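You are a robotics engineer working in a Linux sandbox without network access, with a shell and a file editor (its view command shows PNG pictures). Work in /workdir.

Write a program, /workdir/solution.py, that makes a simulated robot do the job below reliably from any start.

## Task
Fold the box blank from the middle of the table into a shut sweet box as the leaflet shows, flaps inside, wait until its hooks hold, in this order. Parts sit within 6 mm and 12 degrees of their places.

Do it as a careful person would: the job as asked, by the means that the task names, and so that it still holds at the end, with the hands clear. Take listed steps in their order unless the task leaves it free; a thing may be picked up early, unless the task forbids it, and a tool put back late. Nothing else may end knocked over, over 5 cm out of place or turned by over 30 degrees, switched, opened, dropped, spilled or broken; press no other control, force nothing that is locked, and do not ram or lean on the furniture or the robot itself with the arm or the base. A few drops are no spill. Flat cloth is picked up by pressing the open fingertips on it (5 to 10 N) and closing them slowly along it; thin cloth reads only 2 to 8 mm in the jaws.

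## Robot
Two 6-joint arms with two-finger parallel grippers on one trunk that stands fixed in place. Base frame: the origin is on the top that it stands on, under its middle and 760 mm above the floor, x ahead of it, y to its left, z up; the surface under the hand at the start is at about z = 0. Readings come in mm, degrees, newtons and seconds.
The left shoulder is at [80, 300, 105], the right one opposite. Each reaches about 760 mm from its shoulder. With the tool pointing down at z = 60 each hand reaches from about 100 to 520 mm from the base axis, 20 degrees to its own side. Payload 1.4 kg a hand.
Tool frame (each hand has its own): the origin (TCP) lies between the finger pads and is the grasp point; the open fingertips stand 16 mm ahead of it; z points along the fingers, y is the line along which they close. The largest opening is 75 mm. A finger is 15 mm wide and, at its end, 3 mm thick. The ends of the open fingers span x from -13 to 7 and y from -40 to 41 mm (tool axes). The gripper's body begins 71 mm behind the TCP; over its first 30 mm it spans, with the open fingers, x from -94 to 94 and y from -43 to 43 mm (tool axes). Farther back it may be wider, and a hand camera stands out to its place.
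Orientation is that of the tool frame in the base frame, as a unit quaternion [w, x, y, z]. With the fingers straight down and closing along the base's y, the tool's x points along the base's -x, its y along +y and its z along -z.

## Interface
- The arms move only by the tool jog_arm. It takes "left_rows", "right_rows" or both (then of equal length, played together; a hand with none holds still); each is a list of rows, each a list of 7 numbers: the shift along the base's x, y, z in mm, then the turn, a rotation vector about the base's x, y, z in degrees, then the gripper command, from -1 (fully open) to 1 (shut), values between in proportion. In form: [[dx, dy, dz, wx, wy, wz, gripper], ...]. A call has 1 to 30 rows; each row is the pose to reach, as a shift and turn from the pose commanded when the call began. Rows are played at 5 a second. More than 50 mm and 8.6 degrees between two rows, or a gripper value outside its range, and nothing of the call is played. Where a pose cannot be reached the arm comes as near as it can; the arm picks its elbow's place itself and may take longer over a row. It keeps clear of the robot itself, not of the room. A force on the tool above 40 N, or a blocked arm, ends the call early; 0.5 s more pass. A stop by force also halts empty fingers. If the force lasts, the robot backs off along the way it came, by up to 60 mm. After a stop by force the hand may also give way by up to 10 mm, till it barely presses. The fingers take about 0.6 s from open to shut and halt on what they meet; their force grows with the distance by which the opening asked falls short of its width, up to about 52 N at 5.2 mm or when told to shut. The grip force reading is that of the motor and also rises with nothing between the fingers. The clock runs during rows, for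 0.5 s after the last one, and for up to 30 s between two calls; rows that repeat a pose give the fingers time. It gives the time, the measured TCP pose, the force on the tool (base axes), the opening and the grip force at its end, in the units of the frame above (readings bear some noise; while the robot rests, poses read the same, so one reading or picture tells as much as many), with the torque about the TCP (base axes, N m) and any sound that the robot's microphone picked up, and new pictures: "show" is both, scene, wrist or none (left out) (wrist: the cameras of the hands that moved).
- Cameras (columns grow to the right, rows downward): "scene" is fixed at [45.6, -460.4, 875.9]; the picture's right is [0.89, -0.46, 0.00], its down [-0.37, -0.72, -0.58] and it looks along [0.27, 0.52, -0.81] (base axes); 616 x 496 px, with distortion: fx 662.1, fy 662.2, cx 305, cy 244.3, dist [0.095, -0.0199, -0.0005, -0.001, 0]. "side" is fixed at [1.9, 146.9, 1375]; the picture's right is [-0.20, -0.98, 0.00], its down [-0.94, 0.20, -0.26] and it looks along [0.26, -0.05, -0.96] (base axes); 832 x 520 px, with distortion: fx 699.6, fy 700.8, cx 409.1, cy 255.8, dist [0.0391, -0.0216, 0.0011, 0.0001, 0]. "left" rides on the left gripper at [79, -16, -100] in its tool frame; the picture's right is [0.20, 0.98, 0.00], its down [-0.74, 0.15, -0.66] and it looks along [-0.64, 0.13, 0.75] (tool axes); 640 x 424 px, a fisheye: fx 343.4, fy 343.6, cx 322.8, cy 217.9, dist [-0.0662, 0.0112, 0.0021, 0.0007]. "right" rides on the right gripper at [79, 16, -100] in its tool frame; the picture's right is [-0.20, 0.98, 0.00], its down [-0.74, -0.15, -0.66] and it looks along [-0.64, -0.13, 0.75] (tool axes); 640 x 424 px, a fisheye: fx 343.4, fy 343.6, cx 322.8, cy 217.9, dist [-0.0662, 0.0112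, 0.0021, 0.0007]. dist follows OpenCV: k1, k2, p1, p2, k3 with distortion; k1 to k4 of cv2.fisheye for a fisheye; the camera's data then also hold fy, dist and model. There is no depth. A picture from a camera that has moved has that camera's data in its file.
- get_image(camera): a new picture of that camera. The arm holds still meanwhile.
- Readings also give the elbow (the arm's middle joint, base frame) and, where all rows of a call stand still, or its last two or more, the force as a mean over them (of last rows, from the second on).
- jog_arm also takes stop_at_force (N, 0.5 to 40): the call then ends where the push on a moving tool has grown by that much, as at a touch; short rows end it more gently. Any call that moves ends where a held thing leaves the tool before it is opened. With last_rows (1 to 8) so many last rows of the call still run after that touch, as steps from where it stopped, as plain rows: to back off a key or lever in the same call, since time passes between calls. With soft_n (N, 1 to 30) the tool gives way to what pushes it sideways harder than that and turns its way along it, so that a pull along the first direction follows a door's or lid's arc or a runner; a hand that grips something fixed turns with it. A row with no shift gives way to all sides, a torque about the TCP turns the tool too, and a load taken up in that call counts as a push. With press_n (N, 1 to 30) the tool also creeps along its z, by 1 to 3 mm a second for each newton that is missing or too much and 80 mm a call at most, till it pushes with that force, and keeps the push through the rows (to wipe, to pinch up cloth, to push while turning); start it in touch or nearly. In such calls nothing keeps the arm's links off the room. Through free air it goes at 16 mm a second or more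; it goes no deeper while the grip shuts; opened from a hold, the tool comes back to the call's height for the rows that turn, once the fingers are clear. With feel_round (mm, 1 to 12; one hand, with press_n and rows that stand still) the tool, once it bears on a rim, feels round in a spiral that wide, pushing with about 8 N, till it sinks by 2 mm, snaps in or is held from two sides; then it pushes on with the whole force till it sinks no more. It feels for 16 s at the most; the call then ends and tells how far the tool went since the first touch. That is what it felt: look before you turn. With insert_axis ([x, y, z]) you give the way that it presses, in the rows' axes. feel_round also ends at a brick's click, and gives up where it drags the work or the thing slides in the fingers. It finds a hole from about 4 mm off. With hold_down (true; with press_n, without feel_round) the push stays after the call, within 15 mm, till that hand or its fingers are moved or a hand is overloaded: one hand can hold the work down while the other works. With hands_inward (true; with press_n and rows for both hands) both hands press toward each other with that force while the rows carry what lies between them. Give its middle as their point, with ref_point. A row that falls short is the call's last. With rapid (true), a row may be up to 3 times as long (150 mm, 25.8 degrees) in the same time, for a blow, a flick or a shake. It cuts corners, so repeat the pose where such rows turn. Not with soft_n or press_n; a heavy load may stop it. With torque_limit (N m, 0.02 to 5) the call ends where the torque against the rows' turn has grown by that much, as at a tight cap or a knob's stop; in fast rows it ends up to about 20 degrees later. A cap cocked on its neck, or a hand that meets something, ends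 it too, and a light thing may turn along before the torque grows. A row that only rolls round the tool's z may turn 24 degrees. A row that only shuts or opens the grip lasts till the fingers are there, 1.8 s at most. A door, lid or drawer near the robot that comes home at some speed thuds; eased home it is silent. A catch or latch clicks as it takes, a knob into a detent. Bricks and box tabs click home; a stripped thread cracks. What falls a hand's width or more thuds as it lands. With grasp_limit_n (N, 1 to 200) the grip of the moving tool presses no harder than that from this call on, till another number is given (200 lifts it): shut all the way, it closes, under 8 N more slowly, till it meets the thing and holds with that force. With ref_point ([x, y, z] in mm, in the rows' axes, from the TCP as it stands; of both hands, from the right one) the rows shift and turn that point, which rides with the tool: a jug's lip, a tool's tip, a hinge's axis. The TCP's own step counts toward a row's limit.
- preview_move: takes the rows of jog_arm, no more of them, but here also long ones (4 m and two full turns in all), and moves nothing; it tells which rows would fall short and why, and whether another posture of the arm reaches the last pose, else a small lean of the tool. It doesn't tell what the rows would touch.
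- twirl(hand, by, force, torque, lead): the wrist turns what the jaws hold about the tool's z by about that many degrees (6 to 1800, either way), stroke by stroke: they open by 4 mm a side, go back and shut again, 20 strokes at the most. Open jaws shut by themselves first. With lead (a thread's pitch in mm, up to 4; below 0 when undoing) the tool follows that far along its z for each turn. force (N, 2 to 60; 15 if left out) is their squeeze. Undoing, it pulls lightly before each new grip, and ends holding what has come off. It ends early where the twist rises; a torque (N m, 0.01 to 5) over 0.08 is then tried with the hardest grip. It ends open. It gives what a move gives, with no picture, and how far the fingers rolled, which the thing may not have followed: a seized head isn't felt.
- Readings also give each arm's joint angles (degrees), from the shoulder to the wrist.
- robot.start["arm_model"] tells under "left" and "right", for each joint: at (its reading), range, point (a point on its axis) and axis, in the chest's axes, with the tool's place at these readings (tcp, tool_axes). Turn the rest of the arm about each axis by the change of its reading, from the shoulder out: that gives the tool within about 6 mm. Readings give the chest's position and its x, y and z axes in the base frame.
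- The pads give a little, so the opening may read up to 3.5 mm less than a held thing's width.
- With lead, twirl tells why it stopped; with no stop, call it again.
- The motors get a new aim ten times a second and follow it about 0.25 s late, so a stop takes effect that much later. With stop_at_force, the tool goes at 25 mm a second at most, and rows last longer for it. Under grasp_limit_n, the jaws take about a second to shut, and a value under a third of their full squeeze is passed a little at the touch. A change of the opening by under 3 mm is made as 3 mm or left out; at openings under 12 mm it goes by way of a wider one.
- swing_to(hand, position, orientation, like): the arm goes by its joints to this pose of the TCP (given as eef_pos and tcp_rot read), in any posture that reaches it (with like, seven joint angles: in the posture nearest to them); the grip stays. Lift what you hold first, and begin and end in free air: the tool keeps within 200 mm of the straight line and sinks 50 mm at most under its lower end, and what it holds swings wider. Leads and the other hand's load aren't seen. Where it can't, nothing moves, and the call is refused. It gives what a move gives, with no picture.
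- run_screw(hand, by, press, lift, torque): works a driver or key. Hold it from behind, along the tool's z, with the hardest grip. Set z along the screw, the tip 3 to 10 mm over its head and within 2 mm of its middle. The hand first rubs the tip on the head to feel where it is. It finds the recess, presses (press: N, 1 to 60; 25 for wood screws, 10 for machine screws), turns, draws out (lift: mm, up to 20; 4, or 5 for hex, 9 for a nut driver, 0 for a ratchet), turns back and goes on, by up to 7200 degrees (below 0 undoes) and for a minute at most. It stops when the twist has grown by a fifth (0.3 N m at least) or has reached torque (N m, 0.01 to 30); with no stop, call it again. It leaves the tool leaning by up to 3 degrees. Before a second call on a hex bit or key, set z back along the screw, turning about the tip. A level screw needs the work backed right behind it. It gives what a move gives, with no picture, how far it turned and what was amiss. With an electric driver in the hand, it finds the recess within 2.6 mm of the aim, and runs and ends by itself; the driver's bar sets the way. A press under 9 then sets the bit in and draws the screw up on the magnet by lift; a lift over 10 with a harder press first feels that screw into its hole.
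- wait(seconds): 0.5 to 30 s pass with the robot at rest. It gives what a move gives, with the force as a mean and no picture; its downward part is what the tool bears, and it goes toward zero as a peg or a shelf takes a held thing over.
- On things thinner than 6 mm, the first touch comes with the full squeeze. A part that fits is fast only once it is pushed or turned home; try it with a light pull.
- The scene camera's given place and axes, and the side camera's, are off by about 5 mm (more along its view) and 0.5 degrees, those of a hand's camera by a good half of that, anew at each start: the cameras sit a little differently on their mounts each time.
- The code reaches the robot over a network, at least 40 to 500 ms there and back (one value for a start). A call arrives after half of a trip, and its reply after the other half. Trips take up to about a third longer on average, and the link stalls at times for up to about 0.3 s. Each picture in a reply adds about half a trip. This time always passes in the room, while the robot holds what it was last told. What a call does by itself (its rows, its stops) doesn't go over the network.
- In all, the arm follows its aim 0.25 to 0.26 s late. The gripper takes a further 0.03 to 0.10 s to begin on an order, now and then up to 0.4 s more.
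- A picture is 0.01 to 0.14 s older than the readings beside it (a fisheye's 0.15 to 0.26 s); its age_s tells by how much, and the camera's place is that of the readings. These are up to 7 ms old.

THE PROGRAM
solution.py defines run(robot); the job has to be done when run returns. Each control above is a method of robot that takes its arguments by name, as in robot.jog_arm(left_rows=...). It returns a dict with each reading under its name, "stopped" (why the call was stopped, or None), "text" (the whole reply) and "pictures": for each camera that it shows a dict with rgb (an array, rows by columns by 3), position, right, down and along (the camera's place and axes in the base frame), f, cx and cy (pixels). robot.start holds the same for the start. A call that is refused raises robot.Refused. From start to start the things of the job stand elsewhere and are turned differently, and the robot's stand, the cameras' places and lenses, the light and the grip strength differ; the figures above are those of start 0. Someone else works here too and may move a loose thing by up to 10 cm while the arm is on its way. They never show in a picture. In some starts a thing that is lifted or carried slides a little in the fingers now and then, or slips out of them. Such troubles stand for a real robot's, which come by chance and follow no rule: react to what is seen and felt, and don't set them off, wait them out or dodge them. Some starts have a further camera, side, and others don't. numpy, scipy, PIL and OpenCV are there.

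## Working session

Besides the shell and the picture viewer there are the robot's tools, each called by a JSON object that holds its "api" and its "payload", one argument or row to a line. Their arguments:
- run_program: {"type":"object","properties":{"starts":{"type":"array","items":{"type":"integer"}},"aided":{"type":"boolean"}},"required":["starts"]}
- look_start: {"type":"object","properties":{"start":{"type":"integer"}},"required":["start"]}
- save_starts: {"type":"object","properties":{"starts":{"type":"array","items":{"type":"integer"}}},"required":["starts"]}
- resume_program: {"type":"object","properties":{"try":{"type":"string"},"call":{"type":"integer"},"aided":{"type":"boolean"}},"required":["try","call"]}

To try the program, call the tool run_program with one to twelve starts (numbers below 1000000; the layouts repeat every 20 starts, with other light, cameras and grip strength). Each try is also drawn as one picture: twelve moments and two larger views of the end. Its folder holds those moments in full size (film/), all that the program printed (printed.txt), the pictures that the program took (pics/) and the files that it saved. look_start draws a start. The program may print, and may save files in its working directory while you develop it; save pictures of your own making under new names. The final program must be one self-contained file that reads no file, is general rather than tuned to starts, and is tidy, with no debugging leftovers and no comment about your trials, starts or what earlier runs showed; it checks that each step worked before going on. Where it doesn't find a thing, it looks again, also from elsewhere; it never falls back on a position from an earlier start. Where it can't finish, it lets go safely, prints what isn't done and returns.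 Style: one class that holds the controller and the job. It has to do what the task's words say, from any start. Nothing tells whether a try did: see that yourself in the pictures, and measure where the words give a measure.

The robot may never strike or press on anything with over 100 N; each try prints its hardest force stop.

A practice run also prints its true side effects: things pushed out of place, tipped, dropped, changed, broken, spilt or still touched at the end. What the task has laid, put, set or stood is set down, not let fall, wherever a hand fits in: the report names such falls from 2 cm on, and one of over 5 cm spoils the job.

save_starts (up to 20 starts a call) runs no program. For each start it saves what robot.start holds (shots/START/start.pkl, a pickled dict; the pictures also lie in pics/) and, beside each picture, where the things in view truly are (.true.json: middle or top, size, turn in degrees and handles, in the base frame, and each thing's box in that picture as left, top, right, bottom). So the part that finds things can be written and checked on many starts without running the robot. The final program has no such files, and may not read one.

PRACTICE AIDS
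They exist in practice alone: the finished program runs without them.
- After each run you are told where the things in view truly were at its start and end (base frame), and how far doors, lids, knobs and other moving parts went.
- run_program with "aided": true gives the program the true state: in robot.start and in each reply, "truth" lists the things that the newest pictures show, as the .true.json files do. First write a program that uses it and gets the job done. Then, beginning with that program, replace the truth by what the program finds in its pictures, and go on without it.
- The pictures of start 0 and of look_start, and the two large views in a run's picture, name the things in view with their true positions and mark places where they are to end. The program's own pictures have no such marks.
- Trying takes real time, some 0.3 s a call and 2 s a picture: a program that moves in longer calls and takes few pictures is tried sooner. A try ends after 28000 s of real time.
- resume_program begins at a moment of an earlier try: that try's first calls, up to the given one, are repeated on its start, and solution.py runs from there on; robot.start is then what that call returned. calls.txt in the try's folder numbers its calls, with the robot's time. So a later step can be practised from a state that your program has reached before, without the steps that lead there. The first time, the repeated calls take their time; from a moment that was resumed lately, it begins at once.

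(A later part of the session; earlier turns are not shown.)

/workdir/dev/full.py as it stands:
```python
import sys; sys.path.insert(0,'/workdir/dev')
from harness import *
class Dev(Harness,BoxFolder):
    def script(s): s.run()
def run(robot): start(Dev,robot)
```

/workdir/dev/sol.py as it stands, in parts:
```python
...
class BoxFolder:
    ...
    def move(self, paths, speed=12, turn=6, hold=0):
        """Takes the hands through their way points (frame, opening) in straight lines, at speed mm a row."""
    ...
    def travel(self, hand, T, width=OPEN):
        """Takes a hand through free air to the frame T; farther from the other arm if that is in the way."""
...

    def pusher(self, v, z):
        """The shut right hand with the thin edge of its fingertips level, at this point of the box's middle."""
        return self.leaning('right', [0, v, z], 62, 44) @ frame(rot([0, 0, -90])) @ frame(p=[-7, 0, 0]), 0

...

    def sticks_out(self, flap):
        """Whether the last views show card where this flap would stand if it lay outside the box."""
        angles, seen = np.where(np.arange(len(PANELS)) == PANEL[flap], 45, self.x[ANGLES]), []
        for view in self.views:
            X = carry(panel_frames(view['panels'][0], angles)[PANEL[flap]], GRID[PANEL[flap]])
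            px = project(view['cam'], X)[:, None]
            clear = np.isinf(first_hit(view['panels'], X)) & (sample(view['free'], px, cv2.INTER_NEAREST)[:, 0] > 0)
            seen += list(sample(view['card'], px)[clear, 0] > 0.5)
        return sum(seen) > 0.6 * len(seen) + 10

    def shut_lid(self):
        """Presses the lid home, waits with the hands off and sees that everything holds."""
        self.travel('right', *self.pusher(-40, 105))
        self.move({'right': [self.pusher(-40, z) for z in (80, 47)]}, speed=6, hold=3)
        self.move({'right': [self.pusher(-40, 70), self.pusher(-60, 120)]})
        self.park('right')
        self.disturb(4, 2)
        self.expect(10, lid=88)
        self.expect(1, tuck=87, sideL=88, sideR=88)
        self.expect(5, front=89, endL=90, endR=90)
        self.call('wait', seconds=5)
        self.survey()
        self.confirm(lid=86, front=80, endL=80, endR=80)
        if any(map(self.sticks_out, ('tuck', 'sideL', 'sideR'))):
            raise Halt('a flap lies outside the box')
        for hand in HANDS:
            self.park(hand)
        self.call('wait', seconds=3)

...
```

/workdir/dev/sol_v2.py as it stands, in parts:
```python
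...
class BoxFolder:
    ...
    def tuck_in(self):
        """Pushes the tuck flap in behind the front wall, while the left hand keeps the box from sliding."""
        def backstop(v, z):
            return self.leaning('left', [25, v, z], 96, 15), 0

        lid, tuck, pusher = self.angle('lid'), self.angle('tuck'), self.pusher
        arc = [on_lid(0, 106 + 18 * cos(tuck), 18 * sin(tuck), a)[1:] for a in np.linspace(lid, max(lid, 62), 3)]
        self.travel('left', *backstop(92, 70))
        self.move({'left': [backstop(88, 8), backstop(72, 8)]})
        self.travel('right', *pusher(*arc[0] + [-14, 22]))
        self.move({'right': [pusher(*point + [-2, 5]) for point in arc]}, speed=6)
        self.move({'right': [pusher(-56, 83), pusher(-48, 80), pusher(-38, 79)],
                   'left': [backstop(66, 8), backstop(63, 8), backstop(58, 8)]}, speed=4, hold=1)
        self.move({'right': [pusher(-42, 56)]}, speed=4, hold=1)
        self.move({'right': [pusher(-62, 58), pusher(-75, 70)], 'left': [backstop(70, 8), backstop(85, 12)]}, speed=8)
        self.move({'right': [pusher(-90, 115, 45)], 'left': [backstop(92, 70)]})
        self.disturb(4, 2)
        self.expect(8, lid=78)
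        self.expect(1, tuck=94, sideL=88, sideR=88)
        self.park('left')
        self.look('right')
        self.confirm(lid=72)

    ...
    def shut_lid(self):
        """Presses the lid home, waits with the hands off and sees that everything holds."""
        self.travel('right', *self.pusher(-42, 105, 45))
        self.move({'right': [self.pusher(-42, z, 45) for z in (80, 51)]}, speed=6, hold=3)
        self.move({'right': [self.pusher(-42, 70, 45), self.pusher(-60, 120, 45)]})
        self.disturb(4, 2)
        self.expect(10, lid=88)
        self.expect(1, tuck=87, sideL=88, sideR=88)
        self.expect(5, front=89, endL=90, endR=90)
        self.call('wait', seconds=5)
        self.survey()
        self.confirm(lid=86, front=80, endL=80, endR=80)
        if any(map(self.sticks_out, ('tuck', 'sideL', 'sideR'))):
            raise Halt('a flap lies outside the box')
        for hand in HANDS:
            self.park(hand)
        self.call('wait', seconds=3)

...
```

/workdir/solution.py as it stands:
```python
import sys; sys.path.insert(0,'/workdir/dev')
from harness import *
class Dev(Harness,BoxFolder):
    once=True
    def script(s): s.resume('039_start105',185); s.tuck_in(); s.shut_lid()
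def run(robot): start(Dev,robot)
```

View /workdir/runs/040_start105/film.png

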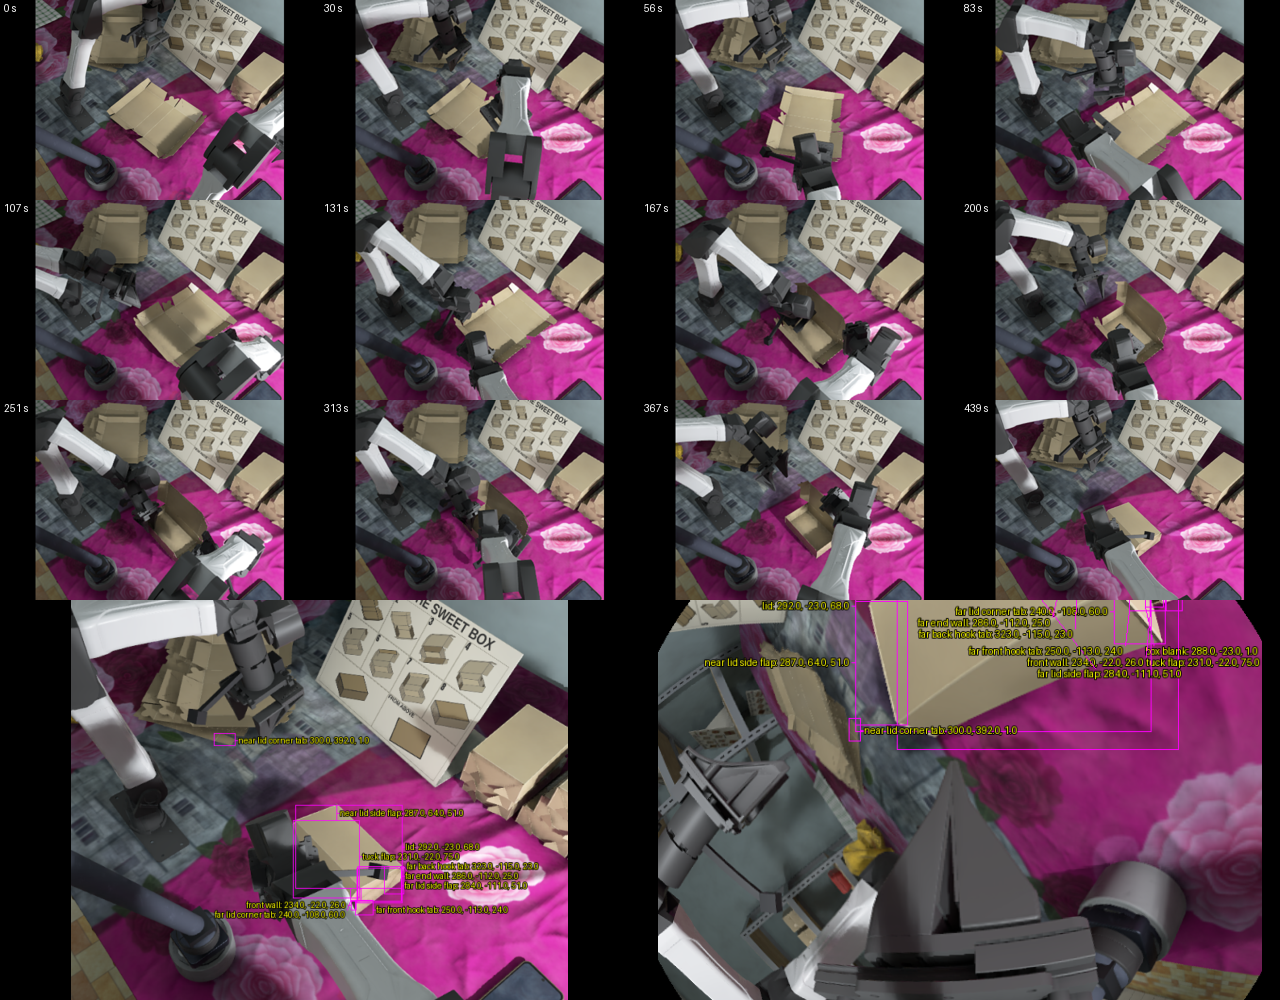

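```bash
cd /workdir && for r in runs/037_* runs/039_*; do echo "$r: $(grep -A2 'tuck_in:\(10[0-9][0-9]\|9[0-9][0-9]\)' $r/full.txt | grep -v 'travel\|heard\|^--' | grep -A1 '^==.*tuck_in' | grep -v '^--' | sed -n 3,8p | sed 's/== #[0-9]* t=[0-9]* _run_code:88.tuck_in:[0-9]* [0-9]* -*[0-9]* [0-9] y-[0-9]* t[0-9]//; s/| l at.*//; s/\] \[.*F/] F/; s/ w 0.0//; s/  */ /g' | tr '\n' ' ')"; done; grep -h "look ('left', 'right')" runs/039_*/full.txt | grep "sideL=8\|sideL=9" | grep "lid=[2-5]" | sed 's/.*lid=/lid=/; s/endR.*//'
```

```text
runs/037_start0: 
runs/037_start1: 
runs/037_start12: 
runs/037_start4: 
runs/039_start103:  lid=60  | r at [ 1.1 -58.6 100.9] err [0.9 0.7 1. ] F [-3.8 1.6 2. ]  tuck=102 lid=69  | r at [ 0.3 -47.3 73.8] err [ 0.1 -9.1 -3.8] F [ 1.8 -5.5 -1.4]   lid=82  | r at [ 0.4 -50.7 50.9] err [ 0.3 -8.5 -3.7] F [ 0.8 -2.5 2.2] 
runs/039_start105:  lid=61  | r at [ 0.7 -59.8 99.8] err [ 0.5 -0.7 0.7] F [-1.9 1.8 2.2]  tuck=86 lid=73  | r at [ -0.3 -48.7 73.7] err [ -0.5 -10.3 -4. ] F [ 1.4 -4.5 0.6]   tuck=102 lid=77  | r at [ -3.4 -50.5 54.6] err [-3.6 -8.2 -0. ] F [ 0.5 -2.8 1.3] 
runs/039_start106:  tuck=51 lid=59  | r at [ -0. -58.2 100.4] err [0. 0.8 1.2] F [ 0.6 -0.1 2.3]  tuck=102 lid=69  | r at [ -0.6 -47.2 74. ] err [-0.6 -9. -3.7] F [-1.3 -4. 0.5]   back=89 lid=79  | r at [ -3. -51.2 53.9] err [-3. -9. -0.7] F [ 1.6 -3.3 4.6] 
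runs/039_start108:  tuck=49 lid=60  | r at [ -1.3 -59.4 100.3] err [-1.3 -0.6 0.9] F [-4.3 0.8 2.1]  tuck=102 lid=69  | r at [ -0.5 -48.5 73.5] err [ -0.5 -10.4 -4.2] F [ 2.5 -4.9 -0.5]   lid=81  | r at [ 0.3 -52.5 50.2] err [ 0.3 -10.4 -4.6] F [-0.2 -2.1 1.9] 
runs/039_start109:  tuck=48 lid=62  | r at [ 0.8 -57.5 99. ] err [ 0.7 1.4 -0. ] F [-1.8 2.5 0.9]  tuck=87 lid=73  | r at [ -0.3 -48. 72.8] err [-0.4 -9.8 -4.8] F [ 0.9 -5.7 0.3]   tuck=102 lid=76  | r at [ -4.4 -50.1 54.6] err [-4.4 -7.9 0. ] F [-0.3 -2.4 1.4] 
runs/039_start110:  tuck=55 lid=59  | r at [ 0.1 -58.4 98.2] err [0. 0.2 0.3] F [0.3 0.6 1.8]  tuck=102 lid=68  | r at [ 0.5 -46.3 73.3] err [ 0.4 -8. -4.2] F [ 2.1 -5.4 -0.1]   lid=80  | r at [ -0.1 -50.5 51.7] err [-0.1 -8.3 -2.9] F [ 1. -2. 1.7] 
runs/039_start111:  tuck=48 lid=61  | r at [ 0. -58.9 99.8] err [0.3 0. 0.2] F [ 1.1 0.4 -0.2]  tuck=86 lid=73  | r at [ -1.2 -48.5 74.1] err [ -0.9 -10.4 -3.7] F [ 1.4 -5.9 0.5]   tuck=102 lid=76  | r at [ -5.1 -50.6 55.9] err [-4.9 -8.5 1.1] F [-0.1 -1.8 2.4] 
runs/039_start114:  tuck=49 lid=60  | r at [ 0.2 -59.6 99.7] err [ 0.2 -0.6 0.3] F [-1. 2.6 1.9]  tuck=102 lid=68  | r at [ -0.2 -47.7 73.6] err [-0.3 -9.4 -4. ] F [ 2.2 -5.2 0.7]   lid=79  | r at [ -2.2 -50.9 53.4] err [-2.2 -8.7 -1.3] F [ 0.7 -3. 4.1] 
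runs/039_start115:  lid=60  | r at [ -0.1 -58.7 100.8] err [0.1 0.4 1.2] F [-0.3 1.5 2.3]  tuck=102 lid=70  | r at [ -0.8 -46.5 73.2] err [-0.7 -8.3 -4.5] F [ 1.9 -4.8 1.4]   lid=80  | r at [ -2.1 -50.7 53.2] err [-2. -8.5 -1.5] F [ 2.2 -3. 4.6] 
runs/039_start116:  lid=61  | r at [ -0.5 -58.4 99.3] err [-0.5 0.8 -0.4] F [-0.8 1.3 0.1]  tuck=102 lid=70  | r at [ -1.1 -47.3 73.5] err [-1.1 -9. -4.2] F [ 1.3 -6. 0.4]   lid=83  | r at [ -0.2 -51.3 50. ] err [-0.1 -9.1 -4.7] F [ 0.5 -1.6 3.1] 
lid=32(31) tuck=44(44) 
lid=35(35) tuck=47(46) 
lid=37(35) tuck=46(46) 
lid=36(35) tuck=46(47) 
lid=35(34) tuck=47(47) 
lid=39(38) tuck=50(50) 
lid=37(36) tuck=45(46) 
lid=33(32) tuck=46(46) 
lid=36(36) tuck=45(45) 
lid=35(34) tuck=45(45) 
```

```bash
cd /workdir && python - <<'E'
s=open('dev/sol.py').read(); v=open('dev/sol_v2.py').read()
a=s.index("    def pusher(self"); b=s.index("    def sticks_out")
va=v.index("    def pusher(self"); vb=v.index("    def sticks_out")
new=v[va:vb]
new=new.replace("[pusher(-56, 83), pusher(-48, 80), pusher(-38, 79)]","[pusher(-53, 93), pusher(-45, 89), pusher(-35, 87)]")
new=new.replace("[pusher(-42, 56)]}","[pusher(-39, 73), pusher(-42, 56)]}")
s=s[:a]+new+s[b:]
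s=s.replace("""        self.travel('right', *self.pusher(-40, 105))
        self.move({'right': [self.pusher(-40, z) for z in (80, 47)]}, speed=6, hold=3)
        self.move({'right': [self.pusher(-40, 70), self.pusher(-60, 120)]})
""","""        self.travel('right', *self.pusher(-42, 105, 45))
        self.move({'right': [self.pusher(-42, z, 45) for z in (80, 50)]}, speed=6, hold=3)
        self.move({'right': [self.pusher(-42, 70, 45), self.pusher(-60, 120, 45)]})
""")
open('dev/sol.py','w').write(s)
E
sed -n '/def pusher/,/def sticks_out/p' dev/sol.py
```

```text
    def pusher(self, v, z, lean=52):
        return self.leaning('right', [0, v, z], 55, lean), 0

    def tuck_in(self):
        """Pushes the tuck flap in behind the front wall, while the left hand keeps the box from sliding."""
        def backstop(v, z):
            return self.leaning('left', [25, v, z], 96, 15), 0

        lid, tuck, pusher = self.angle('lid'), self.angle('tuck'), self.pusher
        arc = [on_lid(0, 106 + 18 * cos(tuck), 18 * sin(tuck), a)[1:] for a in np.linspace(lid, max(lid, 62), 3)]
        self.travel('left', *backstop(92, 70))
        self.move({'left': [backstop(88, 8), backstop(72, 8)]})
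        self.travel('right', *pusher(*arc[0] + [-14, 22]))
        self.move({'right': [pusher(*point + [-2, 5]) for point in arc]}, speed=6)
        self.move({'right': [pusher(-53, 93), pusher(-45, 89), pusher(-35, 87)],
                   'left': [backstop(66, 8), backstop(63, 8), backstop(58, 8)]}, speed=4, hold=1)
        self.move({'right': [pusher(-39, 73), pusher(-42, 56)]}, speed=4, hold=1)
        self.move({'right': [pusher(-62, 58), pusher(-75, 70)], 'left': [backstop(70, 8), backstop(85, 12)]}, speed=8)
        self.move({'right': [pusher(-90, 115, 45)], 'left': [backstop(92, 70)]})
        self.disturb(4, 2)
        self.expect(8, lid=78)
        self.expect(1, tuck=94, sideL=88, sideR=88)
        self.park('left')
        self.look('right')
        self.confirm(lid=72)

    def sticks_out(self, flap):
```

{"api": "resume_program", "payload": {
  "try": "039_start105",
  "call": 185,
  "aided": true
}}

```text
start 105: the program ran to its end; ended at 481 s after 29 calls; force stops 0; side effects: none; picture: runs/041_start105/film.png
truly, at the start (base frame, mm): box blank middle [290.0, -10.0, 1.0], turned -81.0 degrees; far front hook tab middle [426.0, 342.0, 26.0], turned to 20.0 degrees (shut 90.0, open 0.0); far lid corner tab middle [359.0, 224.0, 14.0], turned to 16.0 degrees (shut 90.0, open 0.0); far front hook tab middle [355.0, 400.0, 12.0], turned to -0.0 degrees (shut 90.0, open 0.0); far end wall middle [478.0, 396.0, 25.0], turned to 22.0 degrees (shut 90.0, open 0.0); front wall middle [342.0, 408.0, 20.0], turned to 13.0 degrees (shut 90.0, open 0.0); near lid corner tab middle [343.0, 399.0, 3.0], turned to 0.0 degrees (shut 90.0, open 0.0); near lid corner tab middle [334.0, 395.0, 2.0], turned to 0.0 degrees (shut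 90.0, open 0.0); mobile phone middle [311.0, -378.0, 5.0], turned -93.0 degrees; near lid corner tab middle [337.0, 410.0, 4.0], turned to 0.0 degrees (shut 90.0, open 0.0); far lid side flap middle [367.0, 161.0, 11.0], turned to 33.9 degrees (shut 90.0, open 0.0); near lid corner tab middle [300.0, 392.0, 1.0], turned to 0.0 degrees (shut 90.0, open 0.0); box blank middle [392.0, 468.0, 16.0], turned -130.0 degrees; tuck flap middle [256.0, 210.0, 9.0], turned to 34.0 degrees (shut 90.0, open 0.0); near lid side flap middle [603.0, -261.0, 139.0], turned to 88.7 degrees (shut 90.0, open 0.0); front wall middle [322.0, 462.0, 14.0], turned to -0.0 degrees (shut 90.0, open 0.0)
truly, at the end (base frame, mm): box blank middle [288.0, -25.0, 1.0], turned 179.0 degrees; far lid side flap middle [288.0, -112.0, 30.0], turned to 88.6 degrees (shut 90.0, open 0.0); far end wall middle [286.0, -114.0, 25.0], turned to 89.7 degrees (shut 90.0, open 0.0); far front hook tab middle [250.0, -115.0, 24.0], turned to 88.9 degrees (shut 90.0, open 0.0); mobile phone middle [311.0, -378.0, 5.0], turned -93.0 degrees; far back hook tab middle [323.0, -116.0, 23.0], turned to 88.7 degrees (shut 90.0, open 0.0); near lid corner tab middle [300.0, 392.0, 1.0], turned to 0.0 degrees (shut 90.0, open 0.0); near lid side flap middle [291.0, 63.0, 30.0], turned to 88.6 degrees (shut 90.0, open 0.0); far front hook tab middle [426.0, 342.0, 26.0], turned to 20.0 degrees (shut 90.0, open 0.0); near end wall middle [290.0, 64.0, 25.0], turned to 89.6 degrees (shut 90.0, open 0.0); near front hook tab middle [253.0, 67.0, 24.0], turned to 88.7 degrees (shut 90.0, open 0.0); front wall middle [342.0, 408.0, 20.0], turned to 13.0 degrees (shut 90.0, open 0.0); near back hook tab middle [326.0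, 65.0, 23.0], turned to 88.5 degrees (shut 90.0, open 0.0); near lid corner tab middle [334.0, 395.0, 2.0], turned to 0.0 degrees (shut 90.0, open 0.0); far front hook tab middle [355.0, 400.0, 12.0], turned to -0.0 degrees (shut 90.0, open 0.0); near lid corner tab middle [343.0, 399.0, 3.0], turned to 0.0 degrees (shut 90.0, open 0.0)
truly, parts that move: far front hook tab turns from 90 (shut) to 0 (open) degrees: 20 at the start, 20 to 20 on the way, 20 at the end; far lid corner tab turns from 90 (shut) to 0 (open) degrees: 16 at the start, 16 to 89.4 on the way, 89 at the end; far front hook tab turns from 90 (shut) to 0 (open) degrees: -0 at the start, -0 to -0 on the way, -0 at the end; far end wall turns from 90 (shut) to 0 (open) degrees: 22 at the start, 22 to 89.7 on the way, 89.7 at the end; front wall turns from 90 (shut) to 0 (open) degrees: 13 at the start, 13 to 13 on the way, 13 at the end; near lid corner tab turns from 90 (shut) to 0 (open) degrees: 0 at the start, 0 to 0 on the way, 0 at the end; near lid corner tab turns from 90 (shut) to 0 (open) degrees: 0 at the start, 0 to 0 on the way, 0 at the end; near lid corner tab turns from 90 (shut) to 0 (open) degrees: 0 at the start, 0 to 0 on the way, 0 at the end
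```

```bash
cd /workdir && cat runs/$(ls runs | tail -1)/full.txt | cut -c1-260
```

```text
== #186 t=413 tuck_in:1088/travel:713 287 -23 1 y-92 t0 
      | l at [-25.1  91.4  71. ] err [-0.3 -0.2  1.7] [ 0.3 -0.   0.1] F [-4.4 -5.6 -2.9] w 0.0
== #187 t=415 _run_code:88/tuck_in:1089 287 -23 1 y-92 t0 
      | l at [-25.7  71.7   6.5] err [-0.7 -0.3 -0.7] [-0.1  0.1 -0.1] F [3. 5. 0.] w 0.0
== #188 t=418 tuck_in:1090/travel:713 287 -23 1 y-92 t0 
      | r at [  1.3 -39.8 160.9] err [ 1.   0.3 -0.1] [ 0.  -0.1 -0.4] F [ 2.8 -1.4 -2.7] w 0.0
== #189 t=422 _run_code:88/tuck_in:1091 287 -23 1 y-92 t0 tuck=48 lid=61
      | r at [  0.5 -59.6  99. ] err [ 0.3 -0.5  0. ] [-0.  -0.1  0. ] F [ 1.5 -0.1 -2.2] w 0.0
    > heard: thud
== #190 t=425 _run_code:88/tuck_in:1092 288 -23 2 y-91 t1 tuck=102 lid=67
      | r at [ -0.5 -44.9  81.9] err [-0.7 -9.5 -3.7] [-2.2  0.   1.3] F [ 1.6 -5.6  0.9] w 0.0 | l at [-24.5  68.7   8.1] err [ 0.5 10.7  0.9] [ 2.6 -0.  -0.2] F [1.2 7.  2.1] w 0.0
== #191 t=428 _run_code:88/tuck_in:1094 288 -24 1 y-91 t0 lid=83
      | r at [ -0.6 -52.3  50.9] err [ -0.8 -10.   -3.8] [-2.5 -0.1  1.8] F [-0.  -2.4  2.7] w 0.0
== #192 t=430 _run_code:88/tuck_in:1095 288 -25 1 y-91 t0 tuck=93
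      | r at [  0.3 -75.1  68. ] err [ 0.1  0.3 -0.5] [-0.  -0.2  0.4] F [-0.1  1.4 -3.7] w 0.0 | l at [-25.2  85.6  12.4] err [-0.2  0.7  1. ] [0.5 0.1 0. ] F [-2.7 -3.6 -0. ] w 0.0
== #193 t=432 _run_code:88/tuck_in:1096 288 -25 1 y-91 t0 
      | r at [  0.7 -90.  113.5] err [0.5 0.6 0.1] [-0.1  0.3  0.3] F [ 2.1 -0.1 -2.5] w 0.0 | l at [-25.3  92.7  70.8] err [-0.5  1.   1.4] [0.6 0.2 0.1] F [-2.2 -4.  -1.9] w 0.0
== #194 t=436 park:791/travel:713 288 -25 1 y-91 t0 
      | l at [-262.9   -7.5  149.2] err [0.4 0.9 0.4] [-0.  -0.3 -0.2] F [0.6 3.2 2. ] w 74.9
#196 look ('right',) share 0.81 pose [  0.    0.1 -89.2 288.  -14.6   1.3] true [288.0, -25.0, 1.0] front=90(90) back=90(90) lid=82(83) tuck=94(93) endR=90(90) fhookR=89(89) bhookR=89(89) sideR=88(89) cornerR=91(89) endL=90(90) fhookL=89(89) bhookL=89(88) side
== #196   seen 0.81 _run_code:88/tuck_in:1101 
== #197 t=439 shut_lid:1116/travel:713 288 -25 1 y-91 t0 
      | r at [  1.4 -42.  103. ] err [ 1.5  0.2 -0.6] [-0.2  0.1 -0.2] F [ 0.4 -1.9  1.6] w 0.0
    > heard: thud, thud
== #198 t=443 _run_code:88/shut_lid:1117 288 -25 1 y-91 t0 tuck=85 lid=93
      | r at [  0.3 -41.6  49.4] err [0.4 0.5 0.7] [ 0.   0.2 -0.1] F [0.6 1.  1.6] w 0.0
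== #199 t=445 _run_code:88/shut_lid:1118 288 -25 1 y-91 t0 
      | r at [  0.5 -60.  118.2] err [ 0.5  0.3 -0.4] [-0.3  0.2  0.2] F [ 0.7  1.7 -1.4] w 0.0
== #200 t=448 park:791/travel:713 288 -25 1 y-91 t0 
      | r at [236.  -11.6 149.2] err [ 0.8 -0.1  0.4] [-0.1 -0.2 -0.1] F [ 0.3 -3.2 -3.5] w 74.9
== #202 t=456 overlook:815/travel:713 288 -25 1 y-91 t0 
      | l at [-128.9  -77.5  180.6] err [-0.6  0.8  1.1] [ 0.3 -0.1  0.3] F [-3.5 -1.6 -3.3] w 74.9
== #203 t=458 overlook:815/travel:713 288 -25 1 y-91 t0 
      | r at [115.3 -69.3 160.7] err [-0.3 -0.4 -0.1] [ 0.1 -0.1 -0.1] F [ 2.4 -2.2 -2.5] w 74.9
#206 look ('left', 'right') share 0.79 pose [ -0.   -0.1 -89.5 290.  -16.7   1.4] true [288.0, -25.0, 1.0] front=89(90) back=90 lid=91(93) tuck=87(85) endR=92(90) fhookR=89(89) bhookR=89(89) sideR=88(89) cornerR=91(89) endL=89(90) fhookL=89(89) bhookL=89(88) s
== #206   seen 0.79 shut_lid:1125/survey:822 
== #207 t=464 overlook:815/travel:713 288 -25 1 y-91 t0 
      | l at [-148.3   -5.6  161.7] err [-0.8  0.3  0.9] [-0.2 -0.1  0. ] F [-2.5 -3.1 -3.5] w 74.9
== #208 t=466 overlook:815/travel:713 288 -25 1 y-91 t0 
      | r at [187.6 -12.7 154.4] err [ 0.7 -0.1 -0.5] [-0.  -0.4 -0.3] F [-1.4  1.9  1.3] w 74.9
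#211 look ('left', 'right') share 0.71 pose [ -0.   -0.1 -89.5 290.8 -16.8   1.4] true [288.0, -25.0, 1.0] front=89(90) back=90 lid=91(93) tuck=87(85) endR=92(90) fhookR=89(89) bhookR=89(89) sideR=88(89) cornerR=91(89) endL=89(90) fhookL=89(89) bhookL=89(88) s
== #211   seen 0.71 shut_lid:1125/survey:822 
== #212 t=473 park:791/travel:713 288 -25 1 y-91 t0 
      | l at [-266.6   -7.8  149.3] err [0.3 0.5 0.7] [-0.1 -0.  -0.3] F [-0.2  0.9 -0. ] w 74.9
== #213 t=476 park:791/travel:713 288 -25 1 y-91 t0 
      | r at [233.3 -12.5 148.3] err [ 0.2 -0.2 -0.4] [-0.2  0.2  0.2] F [-1.4 -0.2 -1.9] w 74.9
== END cornerR=89 sideR=89 tuck=85 cornerL=89 sideL=89 bhookL=88 lid=93 back=90 endL=90 bhookR=89 fhookL=89 front=90 fhookR=89 endR=90
```

```bash
cd /workdir && cp dev/sol.py dev/sol_v3.py && cp dev/full.py solution.py && cat tmp/cmp.py
```

```text
"""compact per-run digest: only notable lines"""
import sys,re,glob
pat=sys.argv[1]; key=sys.argv[2] if len(sys.argv)>2 else None
for d in sorted(glob.glob(f'/workdir/runs/{pat}')):
    L=[l.rstrip() for l in open(d+'/full.txt')]
    print('---',d.split('/')[-1])
    if key:
        for l in L:
            if l.startswith('==') and re.search(key,l): print(re.sub(r'_run_code:88/|:\d+/travel:\d+','',l[3:150]))
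    else:
        seen=[(float(l.split()[3]),l.split()[1]) for l in L if l.startswith('==') and ' seen ' in l and 'HALT' not in l]
        print(' min seen',sorted(seen)[:3])
        for l in L:
            if 'HALT' in l or 'END' in l or l.startswith('    >') : print(' ',l[:200])
```

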